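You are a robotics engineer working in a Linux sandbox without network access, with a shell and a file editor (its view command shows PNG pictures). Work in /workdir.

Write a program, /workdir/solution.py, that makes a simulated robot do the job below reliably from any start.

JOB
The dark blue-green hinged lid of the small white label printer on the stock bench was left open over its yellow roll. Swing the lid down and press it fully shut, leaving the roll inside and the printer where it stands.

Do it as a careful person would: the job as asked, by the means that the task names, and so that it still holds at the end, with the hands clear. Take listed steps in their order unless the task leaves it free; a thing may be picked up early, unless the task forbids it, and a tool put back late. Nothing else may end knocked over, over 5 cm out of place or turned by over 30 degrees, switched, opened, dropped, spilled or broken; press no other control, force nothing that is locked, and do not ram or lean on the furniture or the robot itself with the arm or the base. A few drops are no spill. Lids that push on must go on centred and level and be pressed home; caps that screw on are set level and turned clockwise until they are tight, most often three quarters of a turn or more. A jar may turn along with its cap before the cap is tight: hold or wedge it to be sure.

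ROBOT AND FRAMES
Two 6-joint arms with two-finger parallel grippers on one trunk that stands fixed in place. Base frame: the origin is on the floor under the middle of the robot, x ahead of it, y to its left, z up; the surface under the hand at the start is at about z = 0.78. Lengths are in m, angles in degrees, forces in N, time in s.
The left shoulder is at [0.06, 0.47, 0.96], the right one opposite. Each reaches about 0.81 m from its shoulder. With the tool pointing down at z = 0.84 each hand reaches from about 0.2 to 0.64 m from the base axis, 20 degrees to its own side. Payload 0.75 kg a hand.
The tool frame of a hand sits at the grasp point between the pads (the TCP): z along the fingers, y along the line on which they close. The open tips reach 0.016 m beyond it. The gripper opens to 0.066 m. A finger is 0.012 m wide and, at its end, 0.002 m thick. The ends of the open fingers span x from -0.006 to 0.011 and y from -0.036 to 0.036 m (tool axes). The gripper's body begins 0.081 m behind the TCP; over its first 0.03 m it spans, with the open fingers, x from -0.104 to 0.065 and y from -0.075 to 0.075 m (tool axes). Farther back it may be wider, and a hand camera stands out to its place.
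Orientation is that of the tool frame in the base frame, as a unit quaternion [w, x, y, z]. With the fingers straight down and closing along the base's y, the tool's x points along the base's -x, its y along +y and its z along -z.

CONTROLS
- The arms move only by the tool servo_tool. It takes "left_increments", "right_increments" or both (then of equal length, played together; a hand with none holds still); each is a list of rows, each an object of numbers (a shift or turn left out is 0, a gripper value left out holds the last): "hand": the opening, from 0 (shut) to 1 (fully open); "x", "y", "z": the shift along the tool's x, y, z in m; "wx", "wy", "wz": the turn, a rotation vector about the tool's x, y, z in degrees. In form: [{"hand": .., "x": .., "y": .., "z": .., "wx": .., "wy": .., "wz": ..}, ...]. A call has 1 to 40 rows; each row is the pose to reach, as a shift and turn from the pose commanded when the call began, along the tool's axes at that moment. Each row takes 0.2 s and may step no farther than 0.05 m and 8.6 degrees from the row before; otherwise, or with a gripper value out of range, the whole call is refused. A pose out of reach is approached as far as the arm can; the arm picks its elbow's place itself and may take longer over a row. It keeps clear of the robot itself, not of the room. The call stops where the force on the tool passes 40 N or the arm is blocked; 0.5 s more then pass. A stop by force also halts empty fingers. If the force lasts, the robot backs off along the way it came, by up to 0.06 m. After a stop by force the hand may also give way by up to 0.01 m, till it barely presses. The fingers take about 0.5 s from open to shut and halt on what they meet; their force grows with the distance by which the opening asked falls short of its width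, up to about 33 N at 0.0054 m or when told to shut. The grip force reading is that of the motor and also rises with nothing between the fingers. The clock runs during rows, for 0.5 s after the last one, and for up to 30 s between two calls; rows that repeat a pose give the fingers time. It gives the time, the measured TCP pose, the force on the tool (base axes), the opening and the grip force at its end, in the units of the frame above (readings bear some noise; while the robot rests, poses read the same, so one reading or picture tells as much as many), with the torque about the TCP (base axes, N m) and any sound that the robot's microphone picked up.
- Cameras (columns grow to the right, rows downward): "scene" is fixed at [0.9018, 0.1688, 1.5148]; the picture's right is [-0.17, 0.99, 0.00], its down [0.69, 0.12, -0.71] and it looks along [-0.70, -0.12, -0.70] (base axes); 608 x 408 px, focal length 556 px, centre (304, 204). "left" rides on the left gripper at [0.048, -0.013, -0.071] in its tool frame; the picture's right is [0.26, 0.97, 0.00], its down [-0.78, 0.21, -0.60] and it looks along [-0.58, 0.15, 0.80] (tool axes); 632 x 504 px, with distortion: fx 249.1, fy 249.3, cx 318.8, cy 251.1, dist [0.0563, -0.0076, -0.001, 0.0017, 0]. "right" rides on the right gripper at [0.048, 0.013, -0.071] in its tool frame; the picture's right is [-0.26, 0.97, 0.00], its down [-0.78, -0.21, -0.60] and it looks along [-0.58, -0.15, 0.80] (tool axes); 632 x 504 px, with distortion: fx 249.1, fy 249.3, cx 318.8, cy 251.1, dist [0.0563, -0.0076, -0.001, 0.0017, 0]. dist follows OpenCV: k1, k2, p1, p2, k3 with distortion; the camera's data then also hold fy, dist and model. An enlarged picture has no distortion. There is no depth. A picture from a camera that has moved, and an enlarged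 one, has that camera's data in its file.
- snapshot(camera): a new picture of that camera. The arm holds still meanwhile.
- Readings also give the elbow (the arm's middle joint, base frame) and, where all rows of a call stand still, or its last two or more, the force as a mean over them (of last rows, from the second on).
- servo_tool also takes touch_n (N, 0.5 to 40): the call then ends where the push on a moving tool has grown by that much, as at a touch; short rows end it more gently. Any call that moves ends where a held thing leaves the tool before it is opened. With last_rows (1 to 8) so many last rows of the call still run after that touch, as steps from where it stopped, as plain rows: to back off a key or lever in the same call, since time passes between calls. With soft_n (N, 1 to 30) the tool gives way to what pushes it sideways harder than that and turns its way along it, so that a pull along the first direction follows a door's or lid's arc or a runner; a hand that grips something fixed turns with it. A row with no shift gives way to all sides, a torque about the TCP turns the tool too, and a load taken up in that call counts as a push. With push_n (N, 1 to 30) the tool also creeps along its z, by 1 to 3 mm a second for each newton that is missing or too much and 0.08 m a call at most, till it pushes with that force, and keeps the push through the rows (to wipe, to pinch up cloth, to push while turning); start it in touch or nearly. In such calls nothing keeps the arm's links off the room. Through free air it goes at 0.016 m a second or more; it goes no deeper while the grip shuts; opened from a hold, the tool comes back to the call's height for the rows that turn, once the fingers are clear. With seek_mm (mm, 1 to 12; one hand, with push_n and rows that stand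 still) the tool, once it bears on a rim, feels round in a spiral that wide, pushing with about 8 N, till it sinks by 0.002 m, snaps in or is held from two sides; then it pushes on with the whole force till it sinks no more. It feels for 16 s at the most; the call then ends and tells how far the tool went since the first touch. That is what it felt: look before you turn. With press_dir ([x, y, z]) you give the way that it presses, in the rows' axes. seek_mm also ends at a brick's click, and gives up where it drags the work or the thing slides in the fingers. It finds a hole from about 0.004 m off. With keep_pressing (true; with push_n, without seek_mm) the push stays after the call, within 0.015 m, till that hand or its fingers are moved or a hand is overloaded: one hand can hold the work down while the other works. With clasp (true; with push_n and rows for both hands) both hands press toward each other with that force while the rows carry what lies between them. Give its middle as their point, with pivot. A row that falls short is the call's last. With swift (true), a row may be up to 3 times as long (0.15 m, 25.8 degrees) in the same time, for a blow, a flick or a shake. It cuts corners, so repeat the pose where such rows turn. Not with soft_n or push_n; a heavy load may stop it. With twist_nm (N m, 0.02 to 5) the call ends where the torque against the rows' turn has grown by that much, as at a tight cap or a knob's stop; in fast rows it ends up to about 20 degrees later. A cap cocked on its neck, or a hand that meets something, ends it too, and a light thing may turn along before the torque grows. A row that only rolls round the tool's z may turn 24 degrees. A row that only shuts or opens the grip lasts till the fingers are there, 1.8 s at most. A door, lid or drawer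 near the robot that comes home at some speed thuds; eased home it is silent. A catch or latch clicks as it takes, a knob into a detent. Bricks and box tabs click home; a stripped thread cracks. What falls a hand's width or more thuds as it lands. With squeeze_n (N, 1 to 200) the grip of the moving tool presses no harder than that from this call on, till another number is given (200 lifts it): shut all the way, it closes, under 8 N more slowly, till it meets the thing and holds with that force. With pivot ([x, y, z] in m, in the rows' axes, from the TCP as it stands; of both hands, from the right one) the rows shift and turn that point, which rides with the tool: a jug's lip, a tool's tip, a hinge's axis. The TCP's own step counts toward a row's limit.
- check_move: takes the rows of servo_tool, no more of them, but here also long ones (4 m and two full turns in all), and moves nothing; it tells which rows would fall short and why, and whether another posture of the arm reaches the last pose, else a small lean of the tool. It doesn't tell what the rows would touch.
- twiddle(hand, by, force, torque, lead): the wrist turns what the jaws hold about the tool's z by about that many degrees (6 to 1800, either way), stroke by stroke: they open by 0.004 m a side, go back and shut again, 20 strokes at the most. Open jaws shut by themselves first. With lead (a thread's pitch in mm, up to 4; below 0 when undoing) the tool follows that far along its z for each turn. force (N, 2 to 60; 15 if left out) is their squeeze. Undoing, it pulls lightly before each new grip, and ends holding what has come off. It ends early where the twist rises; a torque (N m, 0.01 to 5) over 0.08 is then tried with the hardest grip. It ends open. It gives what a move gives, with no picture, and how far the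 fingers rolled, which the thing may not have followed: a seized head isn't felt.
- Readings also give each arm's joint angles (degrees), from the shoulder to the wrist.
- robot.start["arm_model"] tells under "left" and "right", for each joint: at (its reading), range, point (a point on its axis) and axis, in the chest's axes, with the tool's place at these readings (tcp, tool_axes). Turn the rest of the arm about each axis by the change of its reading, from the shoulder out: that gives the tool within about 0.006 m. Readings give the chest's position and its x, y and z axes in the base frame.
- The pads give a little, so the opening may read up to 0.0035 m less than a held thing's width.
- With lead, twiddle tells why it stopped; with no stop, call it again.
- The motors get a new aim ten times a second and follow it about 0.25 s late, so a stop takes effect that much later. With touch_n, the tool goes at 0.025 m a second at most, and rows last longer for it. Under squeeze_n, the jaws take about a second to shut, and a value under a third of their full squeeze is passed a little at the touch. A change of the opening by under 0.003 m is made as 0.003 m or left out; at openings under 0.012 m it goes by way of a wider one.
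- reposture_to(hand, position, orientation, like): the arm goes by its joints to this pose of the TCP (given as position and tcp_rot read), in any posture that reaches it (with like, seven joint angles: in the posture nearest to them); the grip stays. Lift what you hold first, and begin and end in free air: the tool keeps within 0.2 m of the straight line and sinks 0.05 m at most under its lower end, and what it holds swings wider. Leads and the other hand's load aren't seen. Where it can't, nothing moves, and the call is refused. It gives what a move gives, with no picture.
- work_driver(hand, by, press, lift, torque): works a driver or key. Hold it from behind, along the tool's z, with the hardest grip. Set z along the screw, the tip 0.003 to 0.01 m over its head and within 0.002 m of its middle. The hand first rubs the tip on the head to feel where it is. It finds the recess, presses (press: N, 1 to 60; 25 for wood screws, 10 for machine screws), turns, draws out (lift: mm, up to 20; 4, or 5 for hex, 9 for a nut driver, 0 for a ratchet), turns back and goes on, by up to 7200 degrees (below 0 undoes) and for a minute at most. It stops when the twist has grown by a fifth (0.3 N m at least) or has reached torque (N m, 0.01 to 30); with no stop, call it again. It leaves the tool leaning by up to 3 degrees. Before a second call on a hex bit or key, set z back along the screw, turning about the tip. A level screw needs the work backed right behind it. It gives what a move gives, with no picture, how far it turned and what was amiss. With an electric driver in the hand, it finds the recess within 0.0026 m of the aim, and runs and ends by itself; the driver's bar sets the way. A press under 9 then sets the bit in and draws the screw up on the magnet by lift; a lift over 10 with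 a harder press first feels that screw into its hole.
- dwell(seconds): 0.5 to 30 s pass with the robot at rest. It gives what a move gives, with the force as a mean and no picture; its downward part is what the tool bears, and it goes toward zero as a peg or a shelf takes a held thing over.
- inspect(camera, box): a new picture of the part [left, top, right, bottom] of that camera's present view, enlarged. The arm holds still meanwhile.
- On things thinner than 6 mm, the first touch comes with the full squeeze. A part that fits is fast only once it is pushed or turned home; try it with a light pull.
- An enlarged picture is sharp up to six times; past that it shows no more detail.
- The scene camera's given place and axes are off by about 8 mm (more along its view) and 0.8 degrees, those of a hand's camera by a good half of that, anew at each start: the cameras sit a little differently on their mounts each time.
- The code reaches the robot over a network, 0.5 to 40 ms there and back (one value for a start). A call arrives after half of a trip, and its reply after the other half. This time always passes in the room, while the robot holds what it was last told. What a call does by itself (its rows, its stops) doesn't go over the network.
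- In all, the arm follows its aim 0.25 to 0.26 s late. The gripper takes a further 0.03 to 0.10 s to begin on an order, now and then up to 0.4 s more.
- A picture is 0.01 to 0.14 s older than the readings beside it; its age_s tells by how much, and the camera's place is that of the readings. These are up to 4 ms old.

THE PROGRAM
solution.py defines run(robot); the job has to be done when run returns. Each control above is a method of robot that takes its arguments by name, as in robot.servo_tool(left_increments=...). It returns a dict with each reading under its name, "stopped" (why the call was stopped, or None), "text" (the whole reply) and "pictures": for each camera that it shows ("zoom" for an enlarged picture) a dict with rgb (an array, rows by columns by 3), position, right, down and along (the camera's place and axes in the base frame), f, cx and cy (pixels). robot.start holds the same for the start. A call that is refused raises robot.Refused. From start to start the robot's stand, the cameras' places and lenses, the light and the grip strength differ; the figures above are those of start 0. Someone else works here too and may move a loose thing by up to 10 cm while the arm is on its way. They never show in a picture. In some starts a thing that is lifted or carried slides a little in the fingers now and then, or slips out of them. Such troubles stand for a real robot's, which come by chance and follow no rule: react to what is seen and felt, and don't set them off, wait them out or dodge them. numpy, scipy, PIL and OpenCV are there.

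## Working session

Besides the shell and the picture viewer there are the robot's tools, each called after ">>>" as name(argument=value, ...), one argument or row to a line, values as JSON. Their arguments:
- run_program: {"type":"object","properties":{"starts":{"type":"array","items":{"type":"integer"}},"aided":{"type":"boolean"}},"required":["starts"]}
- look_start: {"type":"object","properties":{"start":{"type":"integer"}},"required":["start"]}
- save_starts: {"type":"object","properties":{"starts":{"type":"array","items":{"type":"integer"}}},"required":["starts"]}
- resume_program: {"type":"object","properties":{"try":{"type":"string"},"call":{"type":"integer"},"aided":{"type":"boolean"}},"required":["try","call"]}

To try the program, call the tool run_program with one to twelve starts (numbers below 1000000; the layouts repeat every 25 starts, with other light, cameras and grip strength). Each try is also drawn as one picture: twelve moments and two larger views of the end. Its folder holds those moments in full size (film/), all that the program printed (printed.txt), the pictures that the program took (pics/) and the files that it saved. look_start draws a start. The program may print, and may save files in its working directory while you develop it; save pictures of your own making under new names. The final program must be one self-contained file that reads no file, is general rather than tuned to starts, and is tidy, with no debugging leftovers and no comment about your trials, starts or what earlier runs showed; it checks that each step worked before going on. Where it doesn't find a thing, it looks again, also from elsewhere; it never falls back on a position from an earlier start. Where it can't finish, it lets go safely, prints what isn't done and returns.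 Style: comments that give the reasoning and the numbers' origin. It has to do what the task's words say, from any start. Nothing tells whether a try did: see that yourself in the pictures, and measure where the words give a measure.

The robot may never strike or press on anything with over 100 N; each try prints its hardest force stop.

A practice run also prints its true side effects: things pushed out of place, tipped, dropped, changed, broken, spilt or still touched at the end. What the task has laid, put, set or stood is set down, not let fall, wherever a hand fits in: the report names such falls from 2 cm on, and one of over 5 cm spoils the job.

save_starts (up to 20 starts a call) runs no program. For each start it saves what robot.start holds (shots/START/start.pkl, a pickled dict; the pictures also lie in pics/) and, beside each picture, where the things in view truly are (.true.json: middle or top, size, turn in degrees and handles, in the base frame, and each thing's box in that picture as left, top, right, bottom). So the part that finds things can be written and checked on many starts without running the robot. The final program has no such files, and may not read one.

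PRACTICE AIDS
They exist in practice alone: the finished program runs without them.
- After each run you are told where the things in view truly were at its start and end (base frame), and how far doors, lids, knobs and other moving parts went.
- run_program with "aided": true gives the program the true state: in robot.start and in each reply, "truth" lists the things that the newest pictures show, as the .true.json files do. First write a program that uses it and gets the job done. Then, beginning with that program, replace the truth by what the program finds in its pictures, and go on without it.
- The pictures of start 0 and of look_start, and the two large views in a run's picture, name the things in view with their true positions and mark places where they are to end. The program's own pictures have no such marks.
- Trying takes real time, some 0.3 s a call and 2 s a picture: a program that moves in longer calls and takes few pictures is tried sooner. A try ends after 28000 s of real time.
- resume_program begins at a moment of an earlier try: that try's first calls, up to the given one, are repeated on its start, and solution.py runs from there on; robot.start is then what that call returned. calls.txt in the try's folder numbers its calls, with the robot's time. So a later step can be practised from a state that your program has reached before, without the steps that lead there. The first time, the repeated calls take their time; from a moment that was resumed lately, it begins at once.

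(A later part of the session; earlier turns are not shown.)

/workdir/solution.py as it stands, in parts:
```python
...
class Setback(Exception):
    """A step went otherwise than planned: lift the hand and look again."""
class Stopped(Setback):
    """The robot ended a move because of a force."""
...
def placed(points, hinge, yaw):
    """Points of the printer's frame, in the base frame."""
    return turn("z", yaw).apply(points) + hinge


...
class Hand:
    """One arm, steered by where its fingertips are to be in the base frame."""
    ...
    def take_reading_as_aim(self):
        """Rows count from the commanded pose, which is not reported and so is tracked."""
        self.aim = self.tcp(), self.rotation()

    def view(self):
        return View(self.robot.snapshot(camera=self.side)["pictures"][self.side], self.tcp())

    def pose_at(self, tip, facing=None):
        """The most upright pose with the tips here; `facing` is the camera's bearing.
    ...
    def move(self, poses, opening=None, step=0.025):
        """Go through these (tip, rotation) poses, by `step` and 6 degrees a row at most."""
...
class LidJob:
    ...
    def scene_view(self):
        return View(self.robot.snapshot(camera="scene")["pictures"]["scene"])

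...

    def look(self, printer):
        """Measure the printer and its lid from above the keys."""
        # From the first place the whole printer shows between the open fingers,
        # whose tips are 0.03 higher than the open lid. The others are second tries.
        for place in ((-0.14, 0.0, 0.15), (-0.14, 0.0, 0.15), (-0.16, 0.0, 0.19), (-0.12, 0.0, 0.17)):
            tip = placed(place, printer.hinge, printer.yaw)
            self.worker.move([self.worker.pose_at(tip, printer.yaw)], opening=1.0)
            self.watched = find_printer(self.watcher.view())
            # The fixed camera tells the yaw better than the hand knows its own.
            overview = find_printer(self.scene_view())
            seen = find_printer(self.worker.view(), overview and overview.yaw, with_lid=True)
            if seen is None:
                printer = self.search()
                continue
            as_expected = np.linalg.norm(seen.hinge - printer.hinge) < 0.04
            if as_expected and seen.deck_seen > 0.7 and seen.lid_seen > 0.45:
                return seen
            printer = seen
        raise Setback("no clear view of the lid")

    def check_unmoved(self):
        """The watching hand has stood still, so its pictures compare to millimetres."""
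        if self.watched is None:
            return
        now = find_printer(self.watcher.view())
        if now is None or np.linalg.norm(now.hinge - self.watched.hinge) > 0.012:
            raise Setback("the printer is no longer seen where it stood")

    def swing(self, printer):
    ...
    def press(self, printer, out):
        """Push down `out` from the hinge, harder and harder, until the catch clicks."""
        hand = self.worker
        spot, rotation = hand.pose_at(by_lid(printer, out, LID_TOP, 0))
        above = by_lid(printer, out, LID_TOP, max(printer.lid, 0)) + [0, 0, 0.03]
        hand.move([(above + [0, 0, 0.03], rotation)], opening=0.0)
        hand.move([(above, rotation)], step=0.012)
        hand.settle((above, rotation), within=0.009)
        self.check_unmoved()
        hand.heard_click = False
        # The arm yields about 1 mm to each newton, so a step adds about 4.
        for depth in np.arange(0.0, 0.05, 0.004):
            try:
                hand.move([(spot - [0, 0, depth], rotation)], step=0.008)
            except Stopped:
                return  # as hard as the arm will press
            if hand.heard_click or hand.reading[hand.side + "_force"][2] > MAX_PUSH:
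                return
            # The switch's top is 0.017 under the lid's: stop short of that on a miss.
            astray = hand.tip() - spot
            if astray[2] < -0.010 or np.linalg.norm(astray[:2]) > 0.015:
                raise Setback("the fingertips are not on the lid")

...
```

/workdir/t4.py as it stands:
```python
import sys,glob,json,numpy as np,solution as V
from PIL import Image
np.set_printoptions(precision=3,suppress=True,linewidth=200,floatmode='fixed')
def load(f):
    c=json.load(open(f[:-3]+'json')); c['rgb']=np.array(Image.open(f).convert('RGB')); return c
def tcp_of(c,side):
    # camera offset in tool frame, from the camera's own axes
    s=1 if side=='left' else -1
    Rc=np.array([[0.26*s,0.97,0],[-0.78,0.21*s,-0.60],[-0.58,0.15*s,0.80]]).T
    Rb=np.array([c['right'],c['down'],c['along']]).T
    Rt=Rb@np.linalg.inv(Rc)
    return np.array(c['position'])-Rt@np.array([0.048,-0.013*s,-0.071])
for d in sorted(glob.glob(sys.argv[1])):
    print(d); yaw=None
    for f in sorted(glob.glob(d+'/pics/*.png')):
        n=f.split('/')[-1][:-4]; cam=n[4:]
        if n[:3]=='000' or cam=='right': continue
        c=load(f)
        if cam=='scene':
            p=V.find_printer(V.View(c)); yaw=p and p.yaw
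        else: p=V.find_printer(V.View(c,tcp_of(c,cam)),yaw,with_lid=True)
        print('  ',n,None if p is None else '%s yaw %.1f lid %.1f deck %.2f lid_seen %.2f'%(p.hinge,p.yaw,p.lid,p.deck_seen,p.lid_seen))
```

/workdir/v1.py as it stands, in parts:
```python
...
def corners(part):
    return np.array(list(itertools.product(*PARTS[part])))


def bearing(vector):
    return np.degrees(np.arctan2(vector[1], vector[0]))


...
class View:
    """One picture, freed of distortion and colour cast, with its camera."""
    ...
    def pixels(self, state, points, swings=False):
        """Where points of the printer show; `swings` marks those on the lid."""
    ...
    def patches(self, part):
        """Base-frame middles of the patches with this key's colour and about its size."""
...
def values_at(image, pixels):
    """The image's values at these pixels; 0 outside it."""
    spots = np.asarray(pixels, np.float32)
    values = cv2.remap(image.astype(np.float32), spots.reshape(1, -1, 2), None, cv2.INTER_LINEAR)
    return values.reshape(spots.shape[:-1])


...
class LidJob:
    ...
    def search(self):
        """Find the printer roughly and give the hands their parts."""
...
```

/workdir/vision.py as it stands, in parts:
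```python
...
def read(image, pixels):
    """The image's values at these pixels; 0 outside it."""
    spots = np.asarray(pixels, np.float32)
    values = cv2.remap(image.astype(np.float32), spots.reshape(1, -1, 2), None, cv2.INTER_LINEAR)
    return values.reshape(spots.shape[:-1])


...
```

View /workdir/pics/a.png

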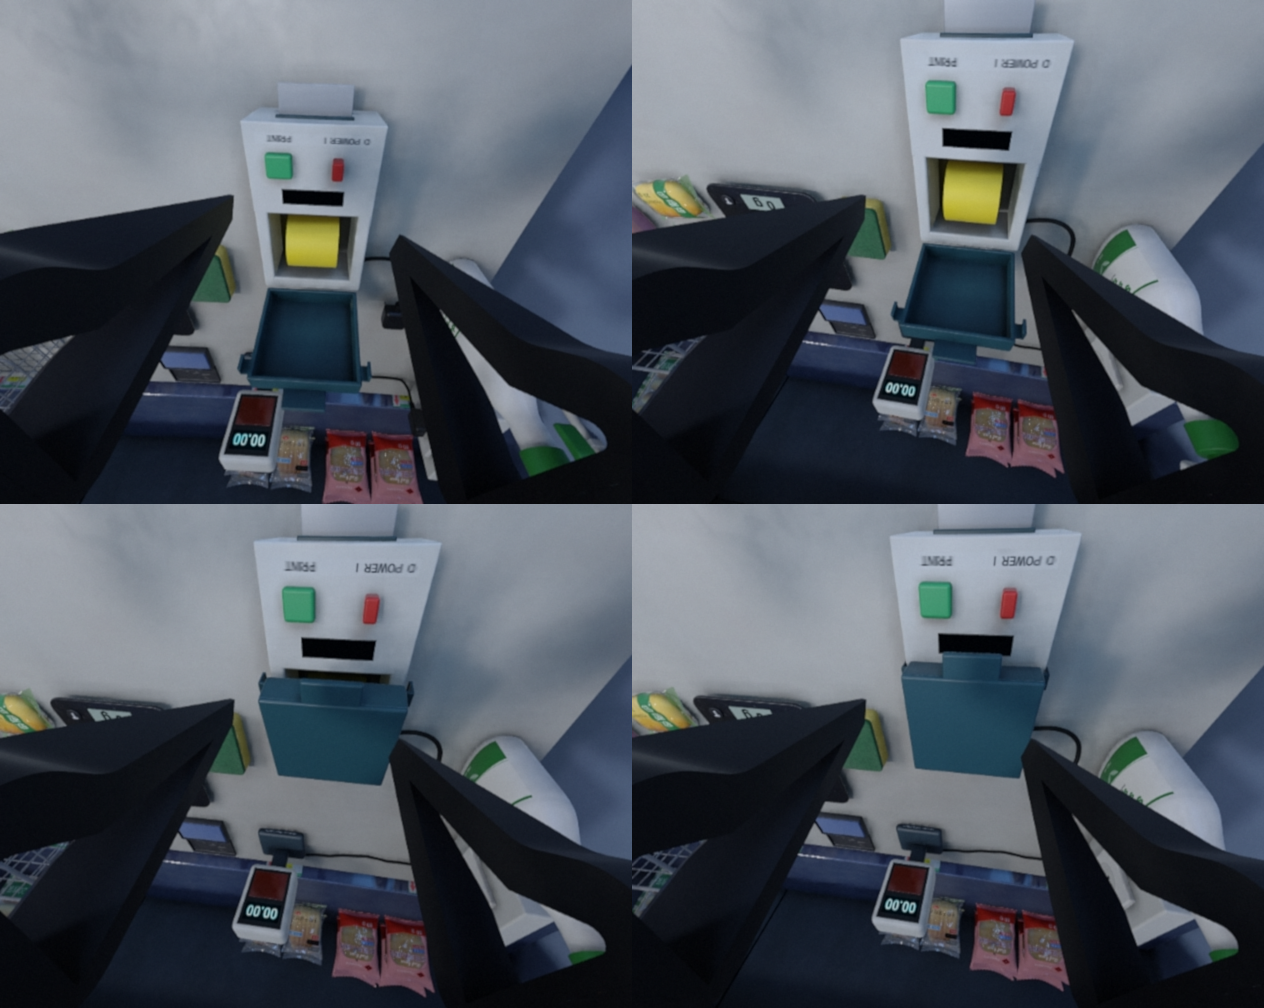

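```bash
cd /workdir && python3 - <<'EOF'
import glob,re
for d in sorted(glob.glob('runs/00[67]_*')):
    s=''.join('S' if 'snapshot' in l else 'm' for l in open(d+'/calls.txt'))
    m=re.search(r'S(m+)SSSm$',s)
    print(d,s,'press steps',len(m.group(1))-2)
EOF
```

```text
Traceback (most recent call last):
  File "<stdin>", line 5, in <module>
AttributeError: 'NoneType' object has no attribute 'group'
```

```bash
cd /workdir && python3 - <<'EOF'
import glob,re
for d in sorted(glob.glob('runs/00[67]_*')):
    s=''.join('S' if 'snapshot' in l else 'm' for l in open(d+'/calls.txt'))
    m=re.search(r'S(m+)SSSm+$',s)
    print(d,s,'press steps',m and len(m.group(1))-2)
EOF
```

```text
runs/006_start101 SmmmSSSmSmmmmSSSmmSmmmmmmmmSSSmm press steps 6
runs/006_start102 SmmSSSmSmmmmmSSSmmSmmmSSSmm press steps 1
runs/006_start103 SmmmSSSmSmmmmSSSmmSmmmmmmSSSm press steps 4
runs/006_start104 SmmSSSmSmmmmmSSSmmSmmmSSSmm press steps 1
runs/006_start105 SmmmSSSmSmmmmmmSSSmmSmmmmmmSSSmm press steps 4
runs/006_start106 SmmmSSSmSmmmmSSSmmSmmmmmmSSSm press steps 4
runs/007_start107 SmmmSSSmSmmmmmSSSmmSmmmmmmmSSSm press steps 5
runs/007_start108 SmmmSSSmSmmmmSSSmmSmmmmmmmSSSm press steps 5
runs/007_start109 SmmmSSSmSmmmmSSSmmSmmmmmmSSSmm press steps 4
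runs/007_start110 SmmmSSSmSmmmmSSSmmSmmmmmmmmSSSm press steps 6
runs/007_start111 SmmmSSSmSSSmSmmmmSSSmmSmmmmmmmmmmSSSm press steps 8
runs/007_start112 SmmmSSSmSmmmmSSSmmSmmmmmmmSSSm press steps 5
runs/007_start113 SmmmSSSmSmmmmSSSmmSmmmmmmmSSSmm press steps 5
runs/007_start114 SmmmSSSmSmmmmSSSmmSmmmmmSSSmm press steps 3
runs/007_start115 SmmmSSSmSmmmmSSSmmSmmmmmmmmSSSm press steps 6
runs/007_start116 SmmmSSSmSmmmmSSSmmSmmmmmmmSSSm press steps 5
runs/007_start117 SmmmSSSmSmmmmSSSmmSmmmmSSSm press steps 2
runs/007_start118 SmmmSSSmSmmmmSSSmmSmmmmmSSSmm press steps 3
```

```bash
cd /workdir && python3 - <<'EOF'
s=open('solution.py').read()
old=s[s.index('        # From the first place the whole printer shows between the open fingers,'):s.index('            self.worker.move([self.worker.pose_at(tip, printer.yaw)], opening=1.0)')]
new='''        # From the first place the whole printer shows between the open fingers, whose
        # tips are 0.03 higher than the open lid. It comes twice, since one picture may
        # only serve to correct the aim; the other two places give different views.
        for x, z in ((-0.14, 0.15), (-0.14, 0.15), (-0.16, 0.19), (-0.12, 0.17)):
            tip = placed((x, 0.0, z), printer.hinge, printer.yaw)
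'''
s=s.replace(old,new)
open('v2.py','w').write(s)
EOF
awk 'length>100{print FILENAME": "FNR": "length}' v2.py
cat > harness.txt <<'EOF'

# ---- practice harness (temporary)
np.set_printoptions(precision=3, suppress=True)
_press = LidJob.press
def press(self, printer, out):
    play = Hand.play
    def logged(h, path, opening):
        try:
            play(h, path, opening)
        finally:
            print("  press", out, "tip", h.tip(), "F", h.reading[h.side + "_force"], h.reading.get("heard"), h.reading["stopped"])
    Hand.play = logged
    try:
        _press(self, printer, out)
    finally:
        Hand.play = play
LidJob.press = press
EOF
cat v2.py harness.txt > solution.py
```

```text
(no output)
```

>>> run_program(
  starts=[111,110],
  aided=true,
)

```text
start 111: the program ran to its end; ended at 36 s after 35 calls; force stops 0; side effects: none; picture: runs/008_start111/film.png
truly, at the start (base frame, m): printer lid middle [0.572, 0.05, 0.906], turned to 100.1 degrees (shut 0.0, open 105.0); print key middle [0.389, 0.02, 0.851], slid to -0.0 (shut 0.0, open 0.004); printer power switch middle [0.389, 0.072, 0.856], slid to 0.014 (shut 0.0, open 0.014); surface spray trigger middle [0.548, 0.26, 1.005], turned to -0.0 degrees (shut 0.0, open 20.0); label printer middle [0.438, 0.05, 0.815], turned -90.0 degrees; label roll middle [0.483, 0.05, 0.826], turned 0.0 degrees; surface spray middle [0.585, 0.26, 0.915], turned 0.0 degrees; sponge middle [0.58, -0.115, 0.796]; label printer cord middle [0.556, 0.137, 0.796]
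truly, at the end (base frame, m): printer lid middle [0.484, 0.05, 0.872], turned to -0.0 degrees (shut 0.0, open 105.0); surface spray trigger middle [0.548, 0.26, 1.005], turned to -0.0 degrees (shut 0.0, open 20.0); printer power switch middle [0.389, 0.072, 0.856], slid to 0.014 (shut 0.0, open 0.014); print key middle [0.389, 0.02, 0.852], slid to -0.0 (shut 0.0, open 0.004); label printer middle [0.438, 0.05, 0.815], turned -90.0 degrees; surface spray middle [0.585, 0.26, 0.915], turned 0.0 degrees; kitchen scale tare button middle [0.549, -0.315, 0.799], slid to -0.0 (shut 0.0, open 0.002); label printer cord middle [0.556, 0.137, 0.796]; sponge middle [0.58, -0.115, 0.796]
truly, parts that move: printer lid turns from 0 (shut) to 105 (open) degrees: 100.1 at the start, -0 to 100.1 on the way, -0 at the end; print key slides from 0 (shut) to 4 (open) mm: -0 at the start, -0 to -0 on the way, -0 at the end; printer power switch slides from 0 (shut) to 14 (open) mm: 14 at the start, 14 to 14 on the way, 14 at the end; surface spray trigger turns from 0 (shut) to 20 (open) degrees: -0 at the start, -0 to -0 on the way, -0 at the end; kitchen scale tare button slides from 0 (shut) to 2 (open) mm: -0 at the start, -0 to -0 on the way, -0 at the end; top drawer slides from 0 (shut) to 475 (open) mm: 0 at the start, 0 to 0 on the way, 0 at the end; second drawer slides from 0 (shut) to 475 (open) mm: 0 at the start, 0 to 0 on the way, 0 at the end
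The lid stands at 100.2 degrees.
The lid stands at 8.0 degrees.
  press 0.103 tip [0.449 0.047 0.958] F [-23.6, 23.4, -8.8] None None
  press 0.103 tip [0.449 0.047 0.921] F [13.2, -14.6, 5.1] None None
  press 0.103 tip [0.447 0.048 0.885] F [12.4, -13.6, 14.4] None None
  press 0.103 tip [0.447 0.048 0.885] F [11.0, -10.4, 16.8] None None
  press 0.103 tip [0.447 0.047 0.885] F [10.4, -8.8, 18.2] None None
  press 0.103 tip [0.447 0.047 0.885] F [8.8, -8.9, 19.7] None None
  press 0.103 tip [0.447 0.047 0.885] F [7.5, -6.0, 21.7] None None
  press 0.103 tip [0.446 0.047 0.882] F [4.4, -4.0, 22.9] click None
The lid stands at 0.1 degrees.
The lid is shut and its catch clicked.

start 110: the program ran to its end; ended at 35 s after 31 calls; force stops 0; side effects: none; picture: runs/008_start110/film.png
truly, at the start (base frame, m): printer lid middle [0.522, 0.05, 0.906], turned to 100.1 degrees (shut 0.0, open 105.0); surface spray trigger middle [0.498, 0.26, 1.005], turned to -0.0 degrees (shut 0.0, open 20.0); print key middle [0.339, 0.02, 0.851], slid to -0.0 (shut 0.0, open 0.004); printer power switch middle [0.339, 0.072, 0.856], slid to 0.014 (shut 0.0, open 0.014); label printer middle [0.388, 0.05, 0.815], turned -90.0 degrees; label roll middle [0.433, 0.05, 0.826], turned 0.0 degrees; surface spray middle [0.535, 0.26, 0.915], turned 0.0 degrees; sponge middle [0.53, -0.115, 0.796]; label printer cord middle [0.506, 0.137, 0.796]; label printer plug middle [0.59, 0.18, 0.801], turned -91.0 degrees
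truly, at the end (base frame, m): printer lid middle [0.434, 0.05, 0.872], turned to -0.0 degrees (shut 0.0, open 105.0); surface spray trigger middle [0.498, 0.26, 1.005], turned to -0.0 degrees (shut 0.0, open 20.0); printer power switch middle [0.339, 0.072, 0.856], slid to 0.014 (shut 0.0, open 0.014); print key middle [0.339, 0.02, 0.852], slid to -0.0 (shut 0.0, open 0.004); surface spray middle [0.535, 0.26, 0.915], turned 0.0 degrees; label printer middle [0.388, 0.05, 0.815], turned -90.0 degrees; kitchen scale tare button middle [0.499, -0.315, 0.799], slid to -0.0 (shut 0.0, open 0.002); label printer cord middle [0.506, 0.137, 0.796]; sponge middle [0.53, -0.115, 0.796]; label printer plug middle [0.59, 0.18, 0.801], turned -91.0 degrees; soft roll pack middle [0.515, -0.425, 0.794], turned -82.0 degrees; kitchen scale middle [0.585, -0.26, 0.789], turned -90.0 degrees
truly, parts that move: printer lid turns from 0 (shut) to 105 (open) degrees: 100.1 at the start, -0 to 100.1 on the way, -0 at the end; surface spray trigger turns from 0 (shut) to 20 (open) degrees: -0 at the start, -0 to -0 on the way, -0 at the end; print key slides from 0 (shut) to 4 (open) mm: -0 at the start, -0 to -0 on the way, -0 at the end; printer power switch slides from 0 (shut) to 14 (open) mm: 14 at the start, 14 to 14 on the way, 14 at the end; kitchen scale tare button slides from 0 (shut) to 2 (open) mm: -0 at the start, -0 to -0 on the way, -0 at the end
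The lid stands at 99.7 degrees.
The lid stands at 8.8 degrees.
  press 0.103 tip [0.395 0.042 0.955] F [-18.7, 24.4, -9.1] None None
  press 0.103 tip [0.395 0.041 0.923] F [9.0, -13.4, 6.4] None None
  press 0.103 tip [0.393 0.041 0.886] F [13.0, -13.7, 15.5] None None
  press 0.103 tip [0.393 0.041 0.886] F [11.2, -12.3, 17.5] None None
  press 0.103 tip [0.393 0.041 0.886] F [9.1, -10.6, 20.2] None None
  press 0.103 tip [0.393 0.041 0.886] F [7.7, -8.2, 22.8] None None
  press 0.103 tip [0.393 0.041 0.886] F [5.3, -5.4, 25.8] None None
  press 0.103 tip [0.392 0.041 0.883] F [4.1, -3.2, 27.1] click None
The lid stands at 0.4 degrees.
The lid is shut and its catch clicked.
```

```bash
cd /workdir && python3 - <<'EOF'
s=open('v2.py').read()
old='''        # The arm yields about 1 mm to each newton, so a step adds about 4.
        for depth in np.arange(0.0, 0.05, 0.004):
'''
new='''        # The soft joints yield 1 to 2.5 mm to each newton, so a step adds 4 at most.
        for depth in np.arange(0.0, 0.062, 0.004):
'''
assert old in s
open('v2.py','w').write(s.replace(old,new))
EOF
cat > faults.txt <<'EOF'

# fake faults inside my own code, to run the recovery branches
_find, _n = find_printer, [0]
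def find_printer(view, *a, **k):
    _n[0] += 1
    p = _find(view, *a, **k)
    if _n[0] <= 10:
        print("  search view", _n[0], view.position, None if p is None else (p.hinge, round(p.yaw, 1), round(p.deck_seen, 2)))
        return None
    return p
_chk, _c = LidJob.check_unmoved, [0]
def check_unmoved(self):
    _c[0] += 1
    if _c[0] in (1, 4):
        raise Setback("faked move")
    _chk(self)
LidJob.check_unmoved = check_unmoved
_move, _arc = Hand.move, [0]
def move(self, poses, opening=None, step=0.025):
    if len(poses) > 6 and not _arc[0]:
        _arc[0] = 1
        _move(self, poses[:5], opening, step)
        self.take_reading_as_aim()
        raise Stopped("faked stop")
    _move(self, poses, opening, step)
Hand.move = move
_p2 = LidJob.press
def press2(self, printer, out):
    global MAX_PUSH
    MAX_PUSH = 2.0 if out < 0.11 else 36.0
    _p2(self, printer, out)
LidJob.press = press2
EOF
cat v2.py harness.txt faults.txt > solution.py
```

```text
(no output)
```

>>> run_program(
  starts=[111,110,112],
  aided=true,
)

```text
start 111: the program ran to its end; ended at 76 s after 159 calls; force stops 0; side effects: none; picture: runs/009_start111/film.png
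truly, at the start (base frame, m): printer lid middle [0.572, 0.05, 0.906], turned to 100.1 degrees (shut 0.0, open 105.0); print key middle [0.389, 0.02, 0.851], slid to -0.0 (shut 0.0, open 0.004); printer power switch middle [0.389, 0.072, 0.856], slid to 0.014 (shut 0.0, open 0.014); surface spray trigger middle [0.548, 0.26, 1.005], turned to -0.0 degrees (shut 0.0, open 20.0); label printer middle [0.438, 0.05, 0.815], turned -90.0 degrees; label roll middle [0.483, 0.05, 0.826], turned 0.0 degrees; surface spray middle [0.585, 0.26, 0.915], turned 0.0 degrees; sponge middle [0.58, -0.115, 0.796]; label printer cord middle [0.556, 0.137, 0.796]
truly, at the end (base frame, m): printer lid middle [0.523, 0.05, 0.91], turned to 53.1 degrees (shut 0.0, open 105.0); surface spray trigger middle [0.548, 0.26, 1.005], turned to -0.0 degrees (shut 0.0, open 20.0); printer power switch middle [0.389, 0.072, 0.856], slid to 0.014 (shut 0.0, open 0.014); print key middle [0.389, 0.02, 0.852], slid to -0.0 (shut 0.0, open 0.004); label printer middle [0.438, 0.05, 0.815], turned -90.0 degrees; label roll middle [0.483, 0.05, 0.826], turned 0.0 degrees; surface spray middle [0.585, 0.26, 0.915], turned 0.0 degrees; kitchen scale tare button middle [0.549, -0.315, 0.799], slid to -0.0 (shut 0.0, open 0.002); label printer cord middle [0.556, 0.137, 0.796]; sponge middle [0.58, -0.115, 0.796]
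truly, parts that move: printer lid turns from 0 (shut) to 105 (open) degrees: 100.1 at the start, 53.1 to 100.1 on the way, 53.1 at the end; print key slides from 0 (shut) to 4 (open) mm: -0 at the start, -0 to -0 on the way, -0 at the end; printer power switch slides from 0 (shut) to 14 (open) mm: 14 at the start, 14 to 14 on the way, 14 at the end; surface spray trigger turns from 0 (shut) to 20 (open) degrees: -0 at the start, -0 to -0 on the way, -0 at the end; kitchen scale tare button slides from 0 (shut) to 2 (open) mm: -0 at the start, -0 to -0 on the way, -0 at the end; top drawer slides from 0 (shut) to 475 (open) mm: 0 at the start, 0 to 0 on the way, 0 at the end; second drawer slides from 0 (shut) to 475 (open) mm: 0 at the start, 0 to 0 on the way, 0 at the end
  search view 1 [0.898 0.175 1.512] (array([0.511, 0.057, 0.839]), np.float64(-0.2), np.float64(0.97))
  search view 2 [0.254 0.175 1.182] (array([0.547, 0.046, 0.844]), np.float64(-1.5), np.float64(0.93))
  search view 3 [ 0.234 -0.058  1.139] None
  search view 4 [0.239 0.251 1.174] (array([0.547, 0.04 , 0.843]), np.float64(-1.7), np.float64(0.95))
  search view 5 [ 0.235 -0.251  1.175] (array([0.537, 0.051, 0.846]), np.float64(-0.3), np.float64(0.94))
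  search view 6 [0.898 0.175 1.512] (array([0.512, 0.058, 0.84 ]), np.float64(-0.1), np.float64(0.97))
  search view 7 [0.227 0.235 1.173] (array([0.549, 0.04 , 0.843]), np.float64(-1.6), np.float64(0.95))
  search view 8 [ 0.225 -0.235  1.174] None
  search view 9 [0.898 0.175 1.512] (array([0.513, 0.058, 0.84 ]), np.float64(0.0), np.float64(1.0))
  search view 10 [0.224 0.209 1.173] None
The lid stands at 100.0 degrees.
Trying again: faked move.
The lid stands at 100.2 degrees.
Trying again: faked stop.
Trying again: no clear view of the lid.
Trying again: no clear view of the lid.
Trying again: no clear view of the lid.
Trying again: no clear view of the lid.
Trying again: no clear view of the lid.
Trying again: no clear view of the lid.
Not done, the lid may not be shut: the lid was not seen to lie flush.

start 110: the program ran to its end; ended at 78 s after 77 calls; force stops 0; side effects: none; picture: runs/009_start110/film.png
truly, at the start (base frame, m): printer lid middle [0.522, 0.05, 0.906], turned to 100.1 degrees (shut 0.0, open 105.0); surface spray trigger middle [0.498, 0.26, 1.005], turned to -0.0 degrees (shut 0.0, open 20.0); print key middle [0.339, 0.02, 0.851], slid to -0.0 (shut 0.0, open 0.004); printer power switch middle [0.339, 0.072, 0.856], slid to 0.014 (shut 0.0, open 0.014); label printer middle [0.388, 0.05, 0.815], turned -90.0 degrees; label roll middle [0.433, 0.05, 0.826], turned 0.0 degrees; surface spray middle [0.535, 0.26, 0.915], turned 0.0 degrees; sponge middle [0.53, -0.115, 0.796]; label printer cord middle [0.506, 0.137, 0.796]; label printer plug middle [0.59, 0.18, 0.801], turned -91.0 degrees
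truly, at the end (base frame, m): printer lid middle [0.434, 0.05, 0.872], turned to -0.0 degrees (shut 0.0, open 105.0); surface spray trigger middle [0.498, 0.26, 1.005], turned to -0.0 degrees (shut 0.0, open 20.0); printer power switch middle [0.339, 0.072, 0.856], slid to 0.014 (shut 0.0, open 0.014); print key middle [0.339, 0.02, 0.852], slid to -0.0 (shut 0.0, open 0.004); surface spray middle [0.535, 0.26, 0.915], turned 0.0 degrees; label printer middle [0.388, 0.05, 0.815], turned -90.0 degrees; label printer cord middle [0.506, 0.137, 0.796]; kitchen scale tare button middle [0.499, -0.315, 0.799], slid to -0.0 (shut 0.0, open 0.002); sponge middle [0.53, -0.115, 0.796]; label printer plug middle [0.59, 0.18, 0.801], turned -91.0 degrees; soft roll pack middle [0.515, -0.425, 0.794], turned -82.0 degrees; kitchen scale middle [0.585, -0.26, 0.789], turned -90.0 degrees
truly, parts that move: printer lid turns from 0 (shut) to 105 (open) degrees: 100.1 at the start, -0 to 100.1 on the way, -0 at the end; surface spray trigger turns from 0 (shut) to 20 (open) degrees: -0 at the start, -0 to -0 on the way, -0 at the end; print key slides from 0 (shut) to 4 (open) mm: -0 at the start, -0 to -0 on the way, -0 at the end; printer power switch slides from 0 (shut) to 14 (open) mm: 14 at the start, 14 to 14 on the way, 14 at the end; kitchen scale tare button slides from 0 (shut) to 2 (open) mm: -0 at the start, -0 to -0 on the way, -0 at the end; top drawer slides from 0 (shut) to 475 (open) mm: 0 at the start, 0 to 0 on the way, 0 at the end
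  search view 1 [ 0.857 -0.131  1.472] (array([0.477, 0.057, 0.847]), np.float64(0.2), np.float64(0.94))
  search view 2 [0.246 0.186 1.179] (array([0.494, 0.047, 0.846]), np.float64(0.8), np.float64(1.0))
  search view 3 [ 0.237 -0.042  1.139] (array([0.481, 0.061, 0.85 ]), np.float64(0.4), np.float64(0.89))
  search view 4 [0.239 0.252 1.173] (array([0.494, 0.042, 0.848]), np.float64(1.2), np.float64(1.0))
  search view 5 [ 0.237 -0.252  1.174] (array([0.479, 0.06 , 0.848]), np.float64(0.3), np.float64(0.94))
  search view 6 [ 0.857 -0.131  1.472] (array([0.475, 0.058, 0.846]), np.float64(0.4), np.float64(1.0))
  search view 7 [0.227 0.235 1.173] None
  search view 8 [ 0.226 -0.236  1.174] None
  search view 9 [ 0.857 -0.131  1.472] (array([0.477, 0.057, 0.847]), np.float64(0.4), np.float64(1.0))
  search view 10 [0.224 0.21  1.173] (array([0.495, 0.047, 0.848]), np.float64(1.1), np.float64(0.8))
The lid stands at 100.1 degrees.
Trying again: faked move.
The lid stands at 100.6 degrees.
Trying again: faked stop.
The lid stands at 48.7 degrees.
The lid stands at 4.0 degrees.
  press 0.103 tip [0.39  0.043 0.942] F [-19.2, 23.4, -7.6] None None
  press 0.103 tip [0.392 0.042 0.918] F [4.4, -5.7, 6.7] None None
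Trying again: faked move.
The lid stands at 4.4 degrees.
  press 0.103 tip [0.391 0.042 0.942] F [-19.0, 24.4, -8.2] None None
  press 0.103 tip [0.393 0.04  0.915] F [5.8, -7.5, 6.1] None None
  press 0.103 tip [0.391 0.041 0.886] F [10.2, -13.0, 17.6] None None
The lid stands at 2.6 degrees.
  press 0.113 tip [0.38  0.043 0.941] F [-17.3, 22.2, -6.7] None None
  press 0.113 tip [0.381 0.041 0.915] F [3.3, -4.4, 6.4] None None
  press 0.113 tip [0.38  0.041 0.886] F [6.8, -12.2, 17.9] None None
  press 0.113 tip [0.38  0.041 0.886] F [6.8, -10.5, 22.0] None None
  press 0.113 tip [0.38  0.041 0.886] F [5.1, -7.0, 23.7] None None
  press 0.113 tip [0.379 0.041 0.884] F [0.3, -2.0, 22.4] click None
The lid stands at 0.4 degrees.
The lid is shut and its catch clicked.

start 112: the program ran to its end; ended at 74 s after 77 calls; force stops 0; side effects: none; picture: runs/009_start112/film.png
truly, at the start (base frame, m): printer lid middle [0.572, 0.1, 0.906], turned to 100.1 degrees (shut 0.0, open 105.0); surface spray trigger middle [0.548, 0.31, 1.005], turned to -0.0 degrees (shut 0.0, open 20.0); print key middle [0.389, 0.07, 0.851], slid to -0.0 (shut 0.0, open 0.004); printer power switch middle [0.389, 0.122, 0.856], slid to 0.014 (shut 0.0, open 0.014); surface spray middle [0.585, 0.31, 0.915], turned 0.0 degrees; label printer middle [0.438, 0.1, 0.815], turned -90.0 degrees; label roll middle [0.483, 0.1, 0.826], turned 0.0 degrees; label printer cord middle [0.556, 0.187, 0.796]; sponge middle [0.58, -0.065, 0.796]; kitchen scale tare button middle [0.549, -0.265, 0.799], slid to -0.0 (shut 0.0, open 0.002); label printer plug middle [0.64, 0.23, 0.801], turned -91.0 degrees
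truly, at the end (base frame, m): printer lid middle [0.484, 0.1, 0.872], turned to -0.0 degrees (shut 0.0, open 105.0); printer power switch middle [0.389, 0.122, 0.856], slid to 0.014 (shut 0.0, open 0.014); surface spray trigger middle [0.548, 0.31, 1.005], turned to -0.0 degrees (shut 0.0, open 20.0); print key middle [0.389, 0.07, 0.852], slid to -0.0 (shut 0.0, open 0.004); label printer middle [0.438, 0.1, 0.815], turned -90.0 degrees; surface spray middle [0.585, 0.31, 0.915], turned 0.0 degrees; label printer cord middle [0.556, 0.187, 0.796]; kitchen scale tare button middle [0.549, -0.265, 0.799], slid to -0.0 (shut 0.0, open 0.002)
truly, parts that move: printer lid turns from 0 (shut) to 105 (open) degrees: 100.1 at the start, -0 to 100.1 on the way, -0 at the end; surface spray trigger turns from 0 (shut) to 20 (open) degrees: -0 at the start, -0 to -0 on the way, -0 at the end; print key slides from 0 (shut) to 4 (open) mm: -0 at the start, -0 to -0 on the way, -0 at the end; printer power switch slides from 0 (shut) to 14 (open) mm: 14 at the start, 14 to 14 on the way, 14 at the end; kitchen scale tare button slides from 0 (shut) to 2 (open) mm: -0 at the start, -0 to -0 on the way, -0 at the end; top drawer slides from 0 (shut) to 475 (open) mm: 0 at the start, 0 to 0 on the way, 0 at the end; second drawer slides from 0 (shut) to 475 (open) mm: 0 at the start, 0 to 0 on the way, 0 at the end
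  search view 1 [ 1.079 -0.026  1.832] (array([0.517, 0.114, 0.848]), np.float64(0.9), np.float64(0.96))
  search view 2 [0.285 0.242 1.183] (array([0.54 , 0.104, 0.851]), np.float64(1.5), np.float64(1.0))
  search view 3 [ 0.23  -0.072  1.14 ] (array([0.547, 0.093, 0.848]), np.float64(-2.2), np.float64(0.63))
  search view 4 [0.238 0.252 1.174] (array([0.541, 0.102, 0.847]), np.float64(0.7), np.float64(1.0))
  search view 5 [ 0.236 -0.251  1.175] (array([0.563, 0.102, 0.848]), np.float64(-2.6), np.float64(0.93))
  search view 6 [ 1.079 -0.026  1.832] (array([0.512, 0.114, 0.845]), np.float64(0.5), np.float64(0.96))
  search view 7 [0.226 0.234 1.174] (array([0.541, 0.108, 0.85 ]), np.float64(1.5), np.float64(1.0))
  search view 8 [ 0.225 -0.235  1.175] None
  search view 9 [ 1.079 -0.026  1.832] (array([0.515, 0.113, 0.846]), np.float64(0.6), np.float64(0.96))
  search view 10 [0.223 0.209 1.173] None
The lid stands at 99.8 degrees.
Trying again: faked move.
The lid stands at 99.9 degrees.
Trying again: faked stop.
The lid stands at 52.1 degrees.
The lid stands at 6.5 degrees.
  press 0.103 tip [0.443 0.101 0.952] F [-18.8, 16.8, -6.5] None None
  press 0.103 tip [0.444 0.1   0.925] F [3.5, -3.9, 6.0] None None
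Trying again: faked move.
The lid stands at 6.6 degrees.
  press 0.103 tip [0.442 0.1   0.952] F [-18.3, 16.6, -5.1] None None
  press 0.103 tip [0.443 0.099 0.923] F [5.3, -6.3, 5.2] None None
  press 0.103 tip [0.44  0.1   0.885] F [7.6, -8.1, 11.1] None None
The lid stands at 2.4 degrees.
  press 0.113 tip [0.429 0.1   0.947] F [-10.6, 10.2, -0.2] None None
  press 0.113 tip [0.432 0.099 0.921] F [2.6, -3.3, 5.8] None None
  press 0.113 tip [0.431 0.1   0.885] F [4.6, -4.8, 6.4] None None
  press 0.113 tip [0.431 0.1   0.884] F [6.6, -9.3, 13.0] None None
  press 0.113 tip [0.431 0.1   0.884] F [7.8, -8.3, 16.1] None None
  press 0.113 tip [0.431 0.1   0.882] F [2.7, -3.0, 16.5] None None
  press 0.113 tip [0.43 0.1  0.88] F [4.1, -4.6, 21.0] click None
The lid stands at 1.0 degrees.
The lid is shut and its catch clicked.
```

```bash
cd /workdir && cp v2.py solution.py && python3 t4.py 'runs/009_start111' | grep left | head -22; python3 t4.py 'runs/009_start11[02]' | grep -E 'runs|left'; ls runs/009_start111/pics/*left.png | head -14
```

```text
   002_left [0.551 0.052 0.846] yaw -0.3 lid 113.9 deck 0.94 lid_seen 0.42
   005_left [0.541 0.040 0.841] yaw -0.2 lid 102.4 deck 0.95 lid_seen 0.97
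   012_left [0.545 0.044 0.841] yaw -0.1 lid 101.0 deck 0.95 lid_seen 0.91
   017_left None
   026_left [0.549 0.049 0.850] yaw 0.0 lid 99.8 deck 1.00 lid_seen 0.89
   030_left [0.549 0.048 0.852] yaw -0.2 lid 99.9 deck 1.00 lid_seen 1.00
   036_left [0.549 0.048 0.852] yaw -0.3 lid 100.1 deck 1.00 lid_seen 0.92
   046_left [0.545 0.048 0.852] yaw -1.0 lid 52.8 deck 1.00 lid_seen 0.19
   050_left [0.544 0.047 0.851] yaw -1.1 lid 52.8 deck 1.00 lid_seen 0.25
   054_left [0.545 0.049 0.851] yaw -1.2 lid 52.9 deck 1.00 lid_seen 0.31
   058_left None
   060_left None
   066_left [0.544 0.048 0.851] yaw -1.1 lid 53.1 deck 1.00 lid_seen 0.29
   070_left [0.545 0.046 0.852] yaw -1.2 lid 52.7 deck 1.00 lid_seen 0.27
   074_left [0.544 0.049 0.850] yaw -1.4 lid 53.1 deck 1.00 lid_seen 0.25
   078_left None
   080_left None
   086_left [0.545 0.047 0.852] yaw -1.4 lid 53.0 deck 1.00 lid_seen 0.29
   090_left [0.544 0.047 0.852] yaw -1.4 lid 52.8 deck 1.00 lid_seen 0.23
   094_left [0.543 0.049 0.850] yaw -1.3 lid 53.1 deck 1.00 lid_seen 0.31
   098_left None
   100_left None
runs/009_start110
   002_left [0.493 0.045 0.846] yaw 0.2 lid 102.2 deck 1.00 lid_seen 0.32
   005_left [0.487 0.038 0.843] yaw 0.2 lid 102.1 deck 1.00 lid_seen 0.79
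   012_left None
   017_left [0.494 0.043 0.849] yaw 0.4 lid 101.2 deck 0.80 lid_seen 0.35
   025_left [0.492 0.043 0.850] yaw 0.5 lid 99.8 deck 1.00 lid_seen 0.95
   031_left [0.491 0.043 0.850] yaw 0.3 lid 100.6 deck 1.00 lid_seen 0.92
   041_left [0.491 0.045 0.851] yaw 0.9 lid 48.7 deck 1.00 lid_seen 0.96
   052_left [0.493 0.044 0.850] yaw 1.0 lid 4.0 deck 1.00 lid_seen 0.82
   060_left [0.493 0.043 0.850] yaw 1.1 lid 4.4 deck 0.92 lid_seen 0.83
   070_left [0.493 0.044 0.850] yaw 0.9 lid 2.6 deck 0.87 lid_seen 0.82
   083_left [0.493 0.044 0.851] yaw 0.9 lid 0.2 deck 1.00 lid_seen 0.89
runs/009_start112
   002_left [0.543 0.105 0.848] yaw 0.9 lid 109.7 deck 1.00 lid_seen 0.27
   005_left [0.542 0.100 0.850] yaw 0.9 lid 101.3 deck 1.00 lid_seen 0.63
   012_left [0.541 0.104 0.848] yaw 0.6 lid 98.7 deck 1.00 lid_seen 0.94
   017_left None
   025_left [0.542 0.103 0.855] yaw 1.0 lid 99.8 deck 1.00 lid_seen 0.89
   031_left [0.541 0.103 0.854] yaw 0.7 lid 99.8 deck 1.00 lid_seen 0.89
   041_left [0.539 0.104 0.855] yaw 1.6 lid 52.0 deck 1.00 lid_seen 0.53
   052_left [0.542 0.104 0.855] yaw 1.6 lid 6.5 deck 1.00 lid_seen 0.82
   060_left [0.542 0.103 0.855] yaw 1.6 lid 6.5 deck 1.00 lid_seen 0.76
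   070_left [0.543 0.104 0.856] yaw 1.6 lid 2.4 deck 1.00 lid_seen 0.86
   085_left [0.543 0.104 0.854] yaw 1.7 lid 1.0 deck 1.00 lid_seen 0.81
runs/009_start111/pics/000_left.png
runs/009_start111/pics/002_left.png
runs/009_start111/pics/005_left.png
runs/009_start111/pics/012_left.png
runs/009_start111/pics/017_left.png
runs/009_start111/pics/026_left.png
runs/009_start111/pics/030_left.png
runs/009_start111/pics/036_left.png
runs/009_start111/pics/046_left.png
runs/009_start111/pics/050_left.png
runs/009_start111/pics/054_left.png
runs/009_start111/pics/058_left.png
runs/009_start111/pics/060_left.png
runs/009_start111/pics/066_left.png
```

```bash
cd /workdir && cat > t5.py <<'EOF'
import sys,json,numpy as np,cv2,solution as V
from PIL import Image
exec(open('t4.py').read().split('for d in')[0].split('\n',1)[1])
out=[]
for f in sys.argv[1:]:
    c=load(f); v=V.View(c,tcp_of(c,'left'))
    rgb=cv2.undistort(c['rgb'],np.array([[c['f'],0,c['cx']],[0,c['fy'],c['cy']],[0,0,1]]),np.array(c['dist'],float))
    m=np.zeros_like(rgb); m[v.colour['lid']]=(0,200,200); m[v.colour['key']]=(0,255,0); m[v.colour['switch']]=(255,0,0); m[v.colour['deck']]=(120,120,120); m[v.colour['display']&~v.colour['lid']]=(60,0,60)
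    out.append(np.vstack([rgb[:,110:520],m[:,110:520]]))
Image.fromarray(np.hstack(out)).save('pics/a.png')
EOF
python3 t5.py runs/009_start111/pics/046_left.png runs/009_start111/pics/058_left.png runs/009_start112/pics/041_left.png runs/009_start110/pics/041_left.png
```

```text
(no output)
```

View /workdir/pics/a.png

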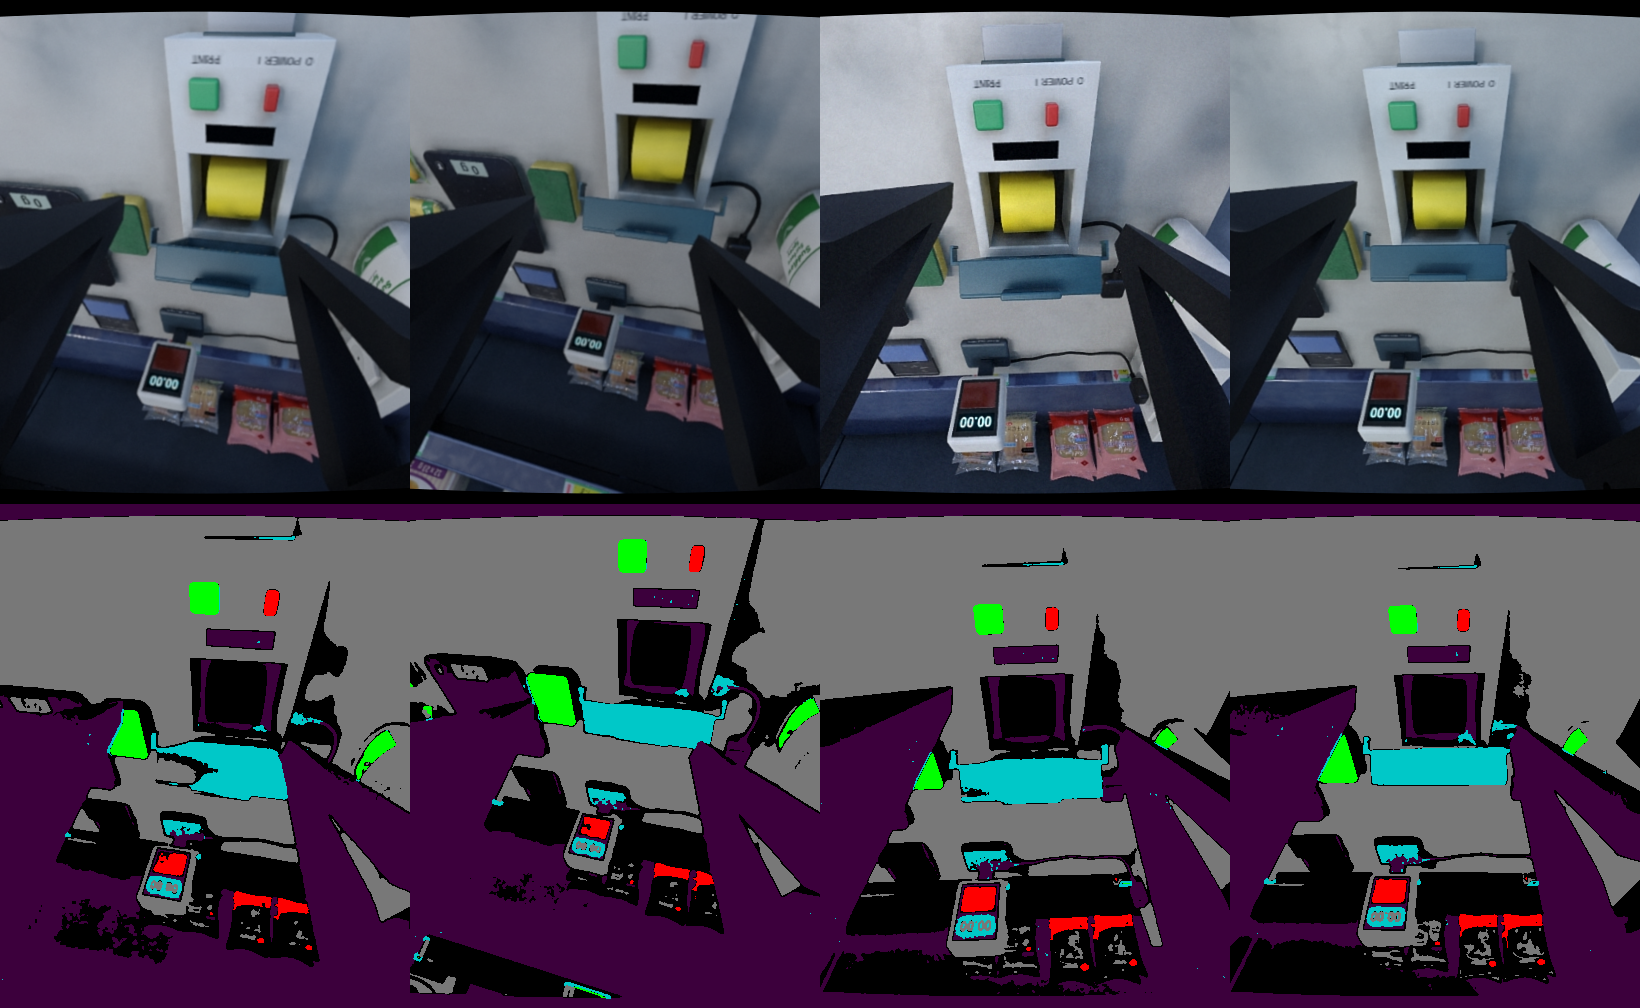

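```bash
cd /workdir && cat > t6.py <<'EOF'
import sys,json,itertools,numpy as np,cv2,solution as V
from PIL import Image
exec(open('t4.py').read().split('for d in')[0].split('\n',1)[1])
for f in sys.argv[1:]:
    c=load(f); cam=f[:-4].split('_')[-1]; view=V.View(c,None if cam=='scene' else tcp_of(c,cam))
    key_at, switch_at = V.corners("key").mean(axis=0), V.corners("switch").mean(axis=0)
    deck = [(x, y, -0.002) for x, y in itertools.product((-0.178, -0.153), (-0.05, 0.0, 0.048))]
    display = [(-0.126, y, -0.002) for y in np.linspace(-0.024, 0.024, 7)]
    print(f,len(view.patches('key')),len(view.patches('switch')))
    for key, switch in itertools.product(view.patches("key"), view.patches("switch")):
        ratio=np.linalg.norm(switch - key) / np.linalg.norm(switch_at - key_at)
        if abs(ratio-1)>.5: continue
        yaw = V.bearing(np.cross(switch - key, [0, 0, 1]))
        hinge = V.placed(-(key_at + switch_at) / 2, (key + switch) / 2, yaw)
        state = np.r_[hinge[:2], V.HINGE_Z, yaw, np.zeros(4)]
        print('  ',key,round(ratio,2),round(yaw,1),V.values_at(view.colour["deck"], view.pixels(state, deck)),V.values_at(view.colour["display"], view.pixels(state, display)),view.pixels(state,deck)[:,1])
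EOF
python3 t6.py runs/009_start111/pics/058_left.png runs/009_start111/pics/046_left.png
```

```text
runs/009_start111/pics/058_left.png 7 4
   [0.397 0.023 0.853] 1.0 -2.2 [0.000 0.000 0.000 1.000 1.000 1.000] [1.000 1.000 1.000 1.000 1.000 1.000 1.000] [ 9.045  9.390  9.748 49.975 51.762 53.602]
runs/009_start111/pics/046_left.png 5 4
   [0.397 0.022 0.853] 1.0 -2.2 [1.000 1.000 1.000 1.000 1.000 1.000] [1.000 1.000 1.000 1.000 1.000 1.000 1.000] [51.948 54.393 56.866 91.410 94.595 97.802]
```

```bash
cd /workdir && python3 - <<'EOF'
s=open('v2.py').read()
old=s[s.index('    def look(self, printer):'):s.index('    def check_unmoved(self):')]
new='''    def look(self, printer):
        """Measure the printer and its lid from above the keys."""
        faint = []
        # From the first place the whole printer shows between the open fingers, whose
        # tips are 0.03 higher than the open lid. It comes twice, since one picture may
        # only serve to correct the aim; then follow a flatter view and a higher one.
        for x, z in ((-0.14, 0.15), (-0.14, 0.15), (-0.22, 0.14), (-0.16, 0.19)):
            tip = placed((x, 0.0, z), printer.hinge, printer.yaw)
            self.worker.move([self.worker.pose_at(tip, printer.yaw)], opening=1.0)
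            self.watched = find_printer(self.watcher.view())
            # The fixed camera tells the yaw better than the hand knows its own.
            overview = find_printer(self.scene_view())
            seen = find_printer(self.worker.view(), overview and overview.yaw, with_lid=True)
            if seen is None:
                printer = self.search()
                continue
            if np.linalg.norm(seen.hinge - printer.hinge) < 0.04 and seen.deck_seen > 0.7:
                if seen.lid_seen > 0.45:
                    return seen
                faint.append(seen)
            printer = seen
        # Edge-on or in glare the lid shows little outline: then the views must agree.
        angles = [seen.lid for seen in faint]
        if len(angles) < 3 or np.ptp(angles) > 5:
            raise Setback("no clear view of the lid")
        return faint[-1]._replace(lid=np.median(angles))

'''
open('v2.py','w').write(s.replace(old,new))
f=open('faults.txt').read()
f=f.replace('''    if _n[0] <= 10:
        print("  search view", _n[0], view.position, None if p is None else (p.hinge, round(p.yaw, 1), round(p.deck_seen, 2)))
        return None
    return p
''','''    if k.get("with_lid"):
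        print("  view", view.position, None if p is None else "%s yaw %.1f lid %.1f deck %.2f lid %.2f" % p)
        if p is not None and FORCE_FAINT:
            p = p._replace(lid_seen=0.1)
    return p
FORCE_FAINT = False
''').replace("in (1, 4)","in ()")
f=f[:f.index('_p2 = LidJob.press')]
open('faults2.txt','w').write(f)
EOF
cat v2.py faults2.txt > solution.py
```

```text
(no output)
```

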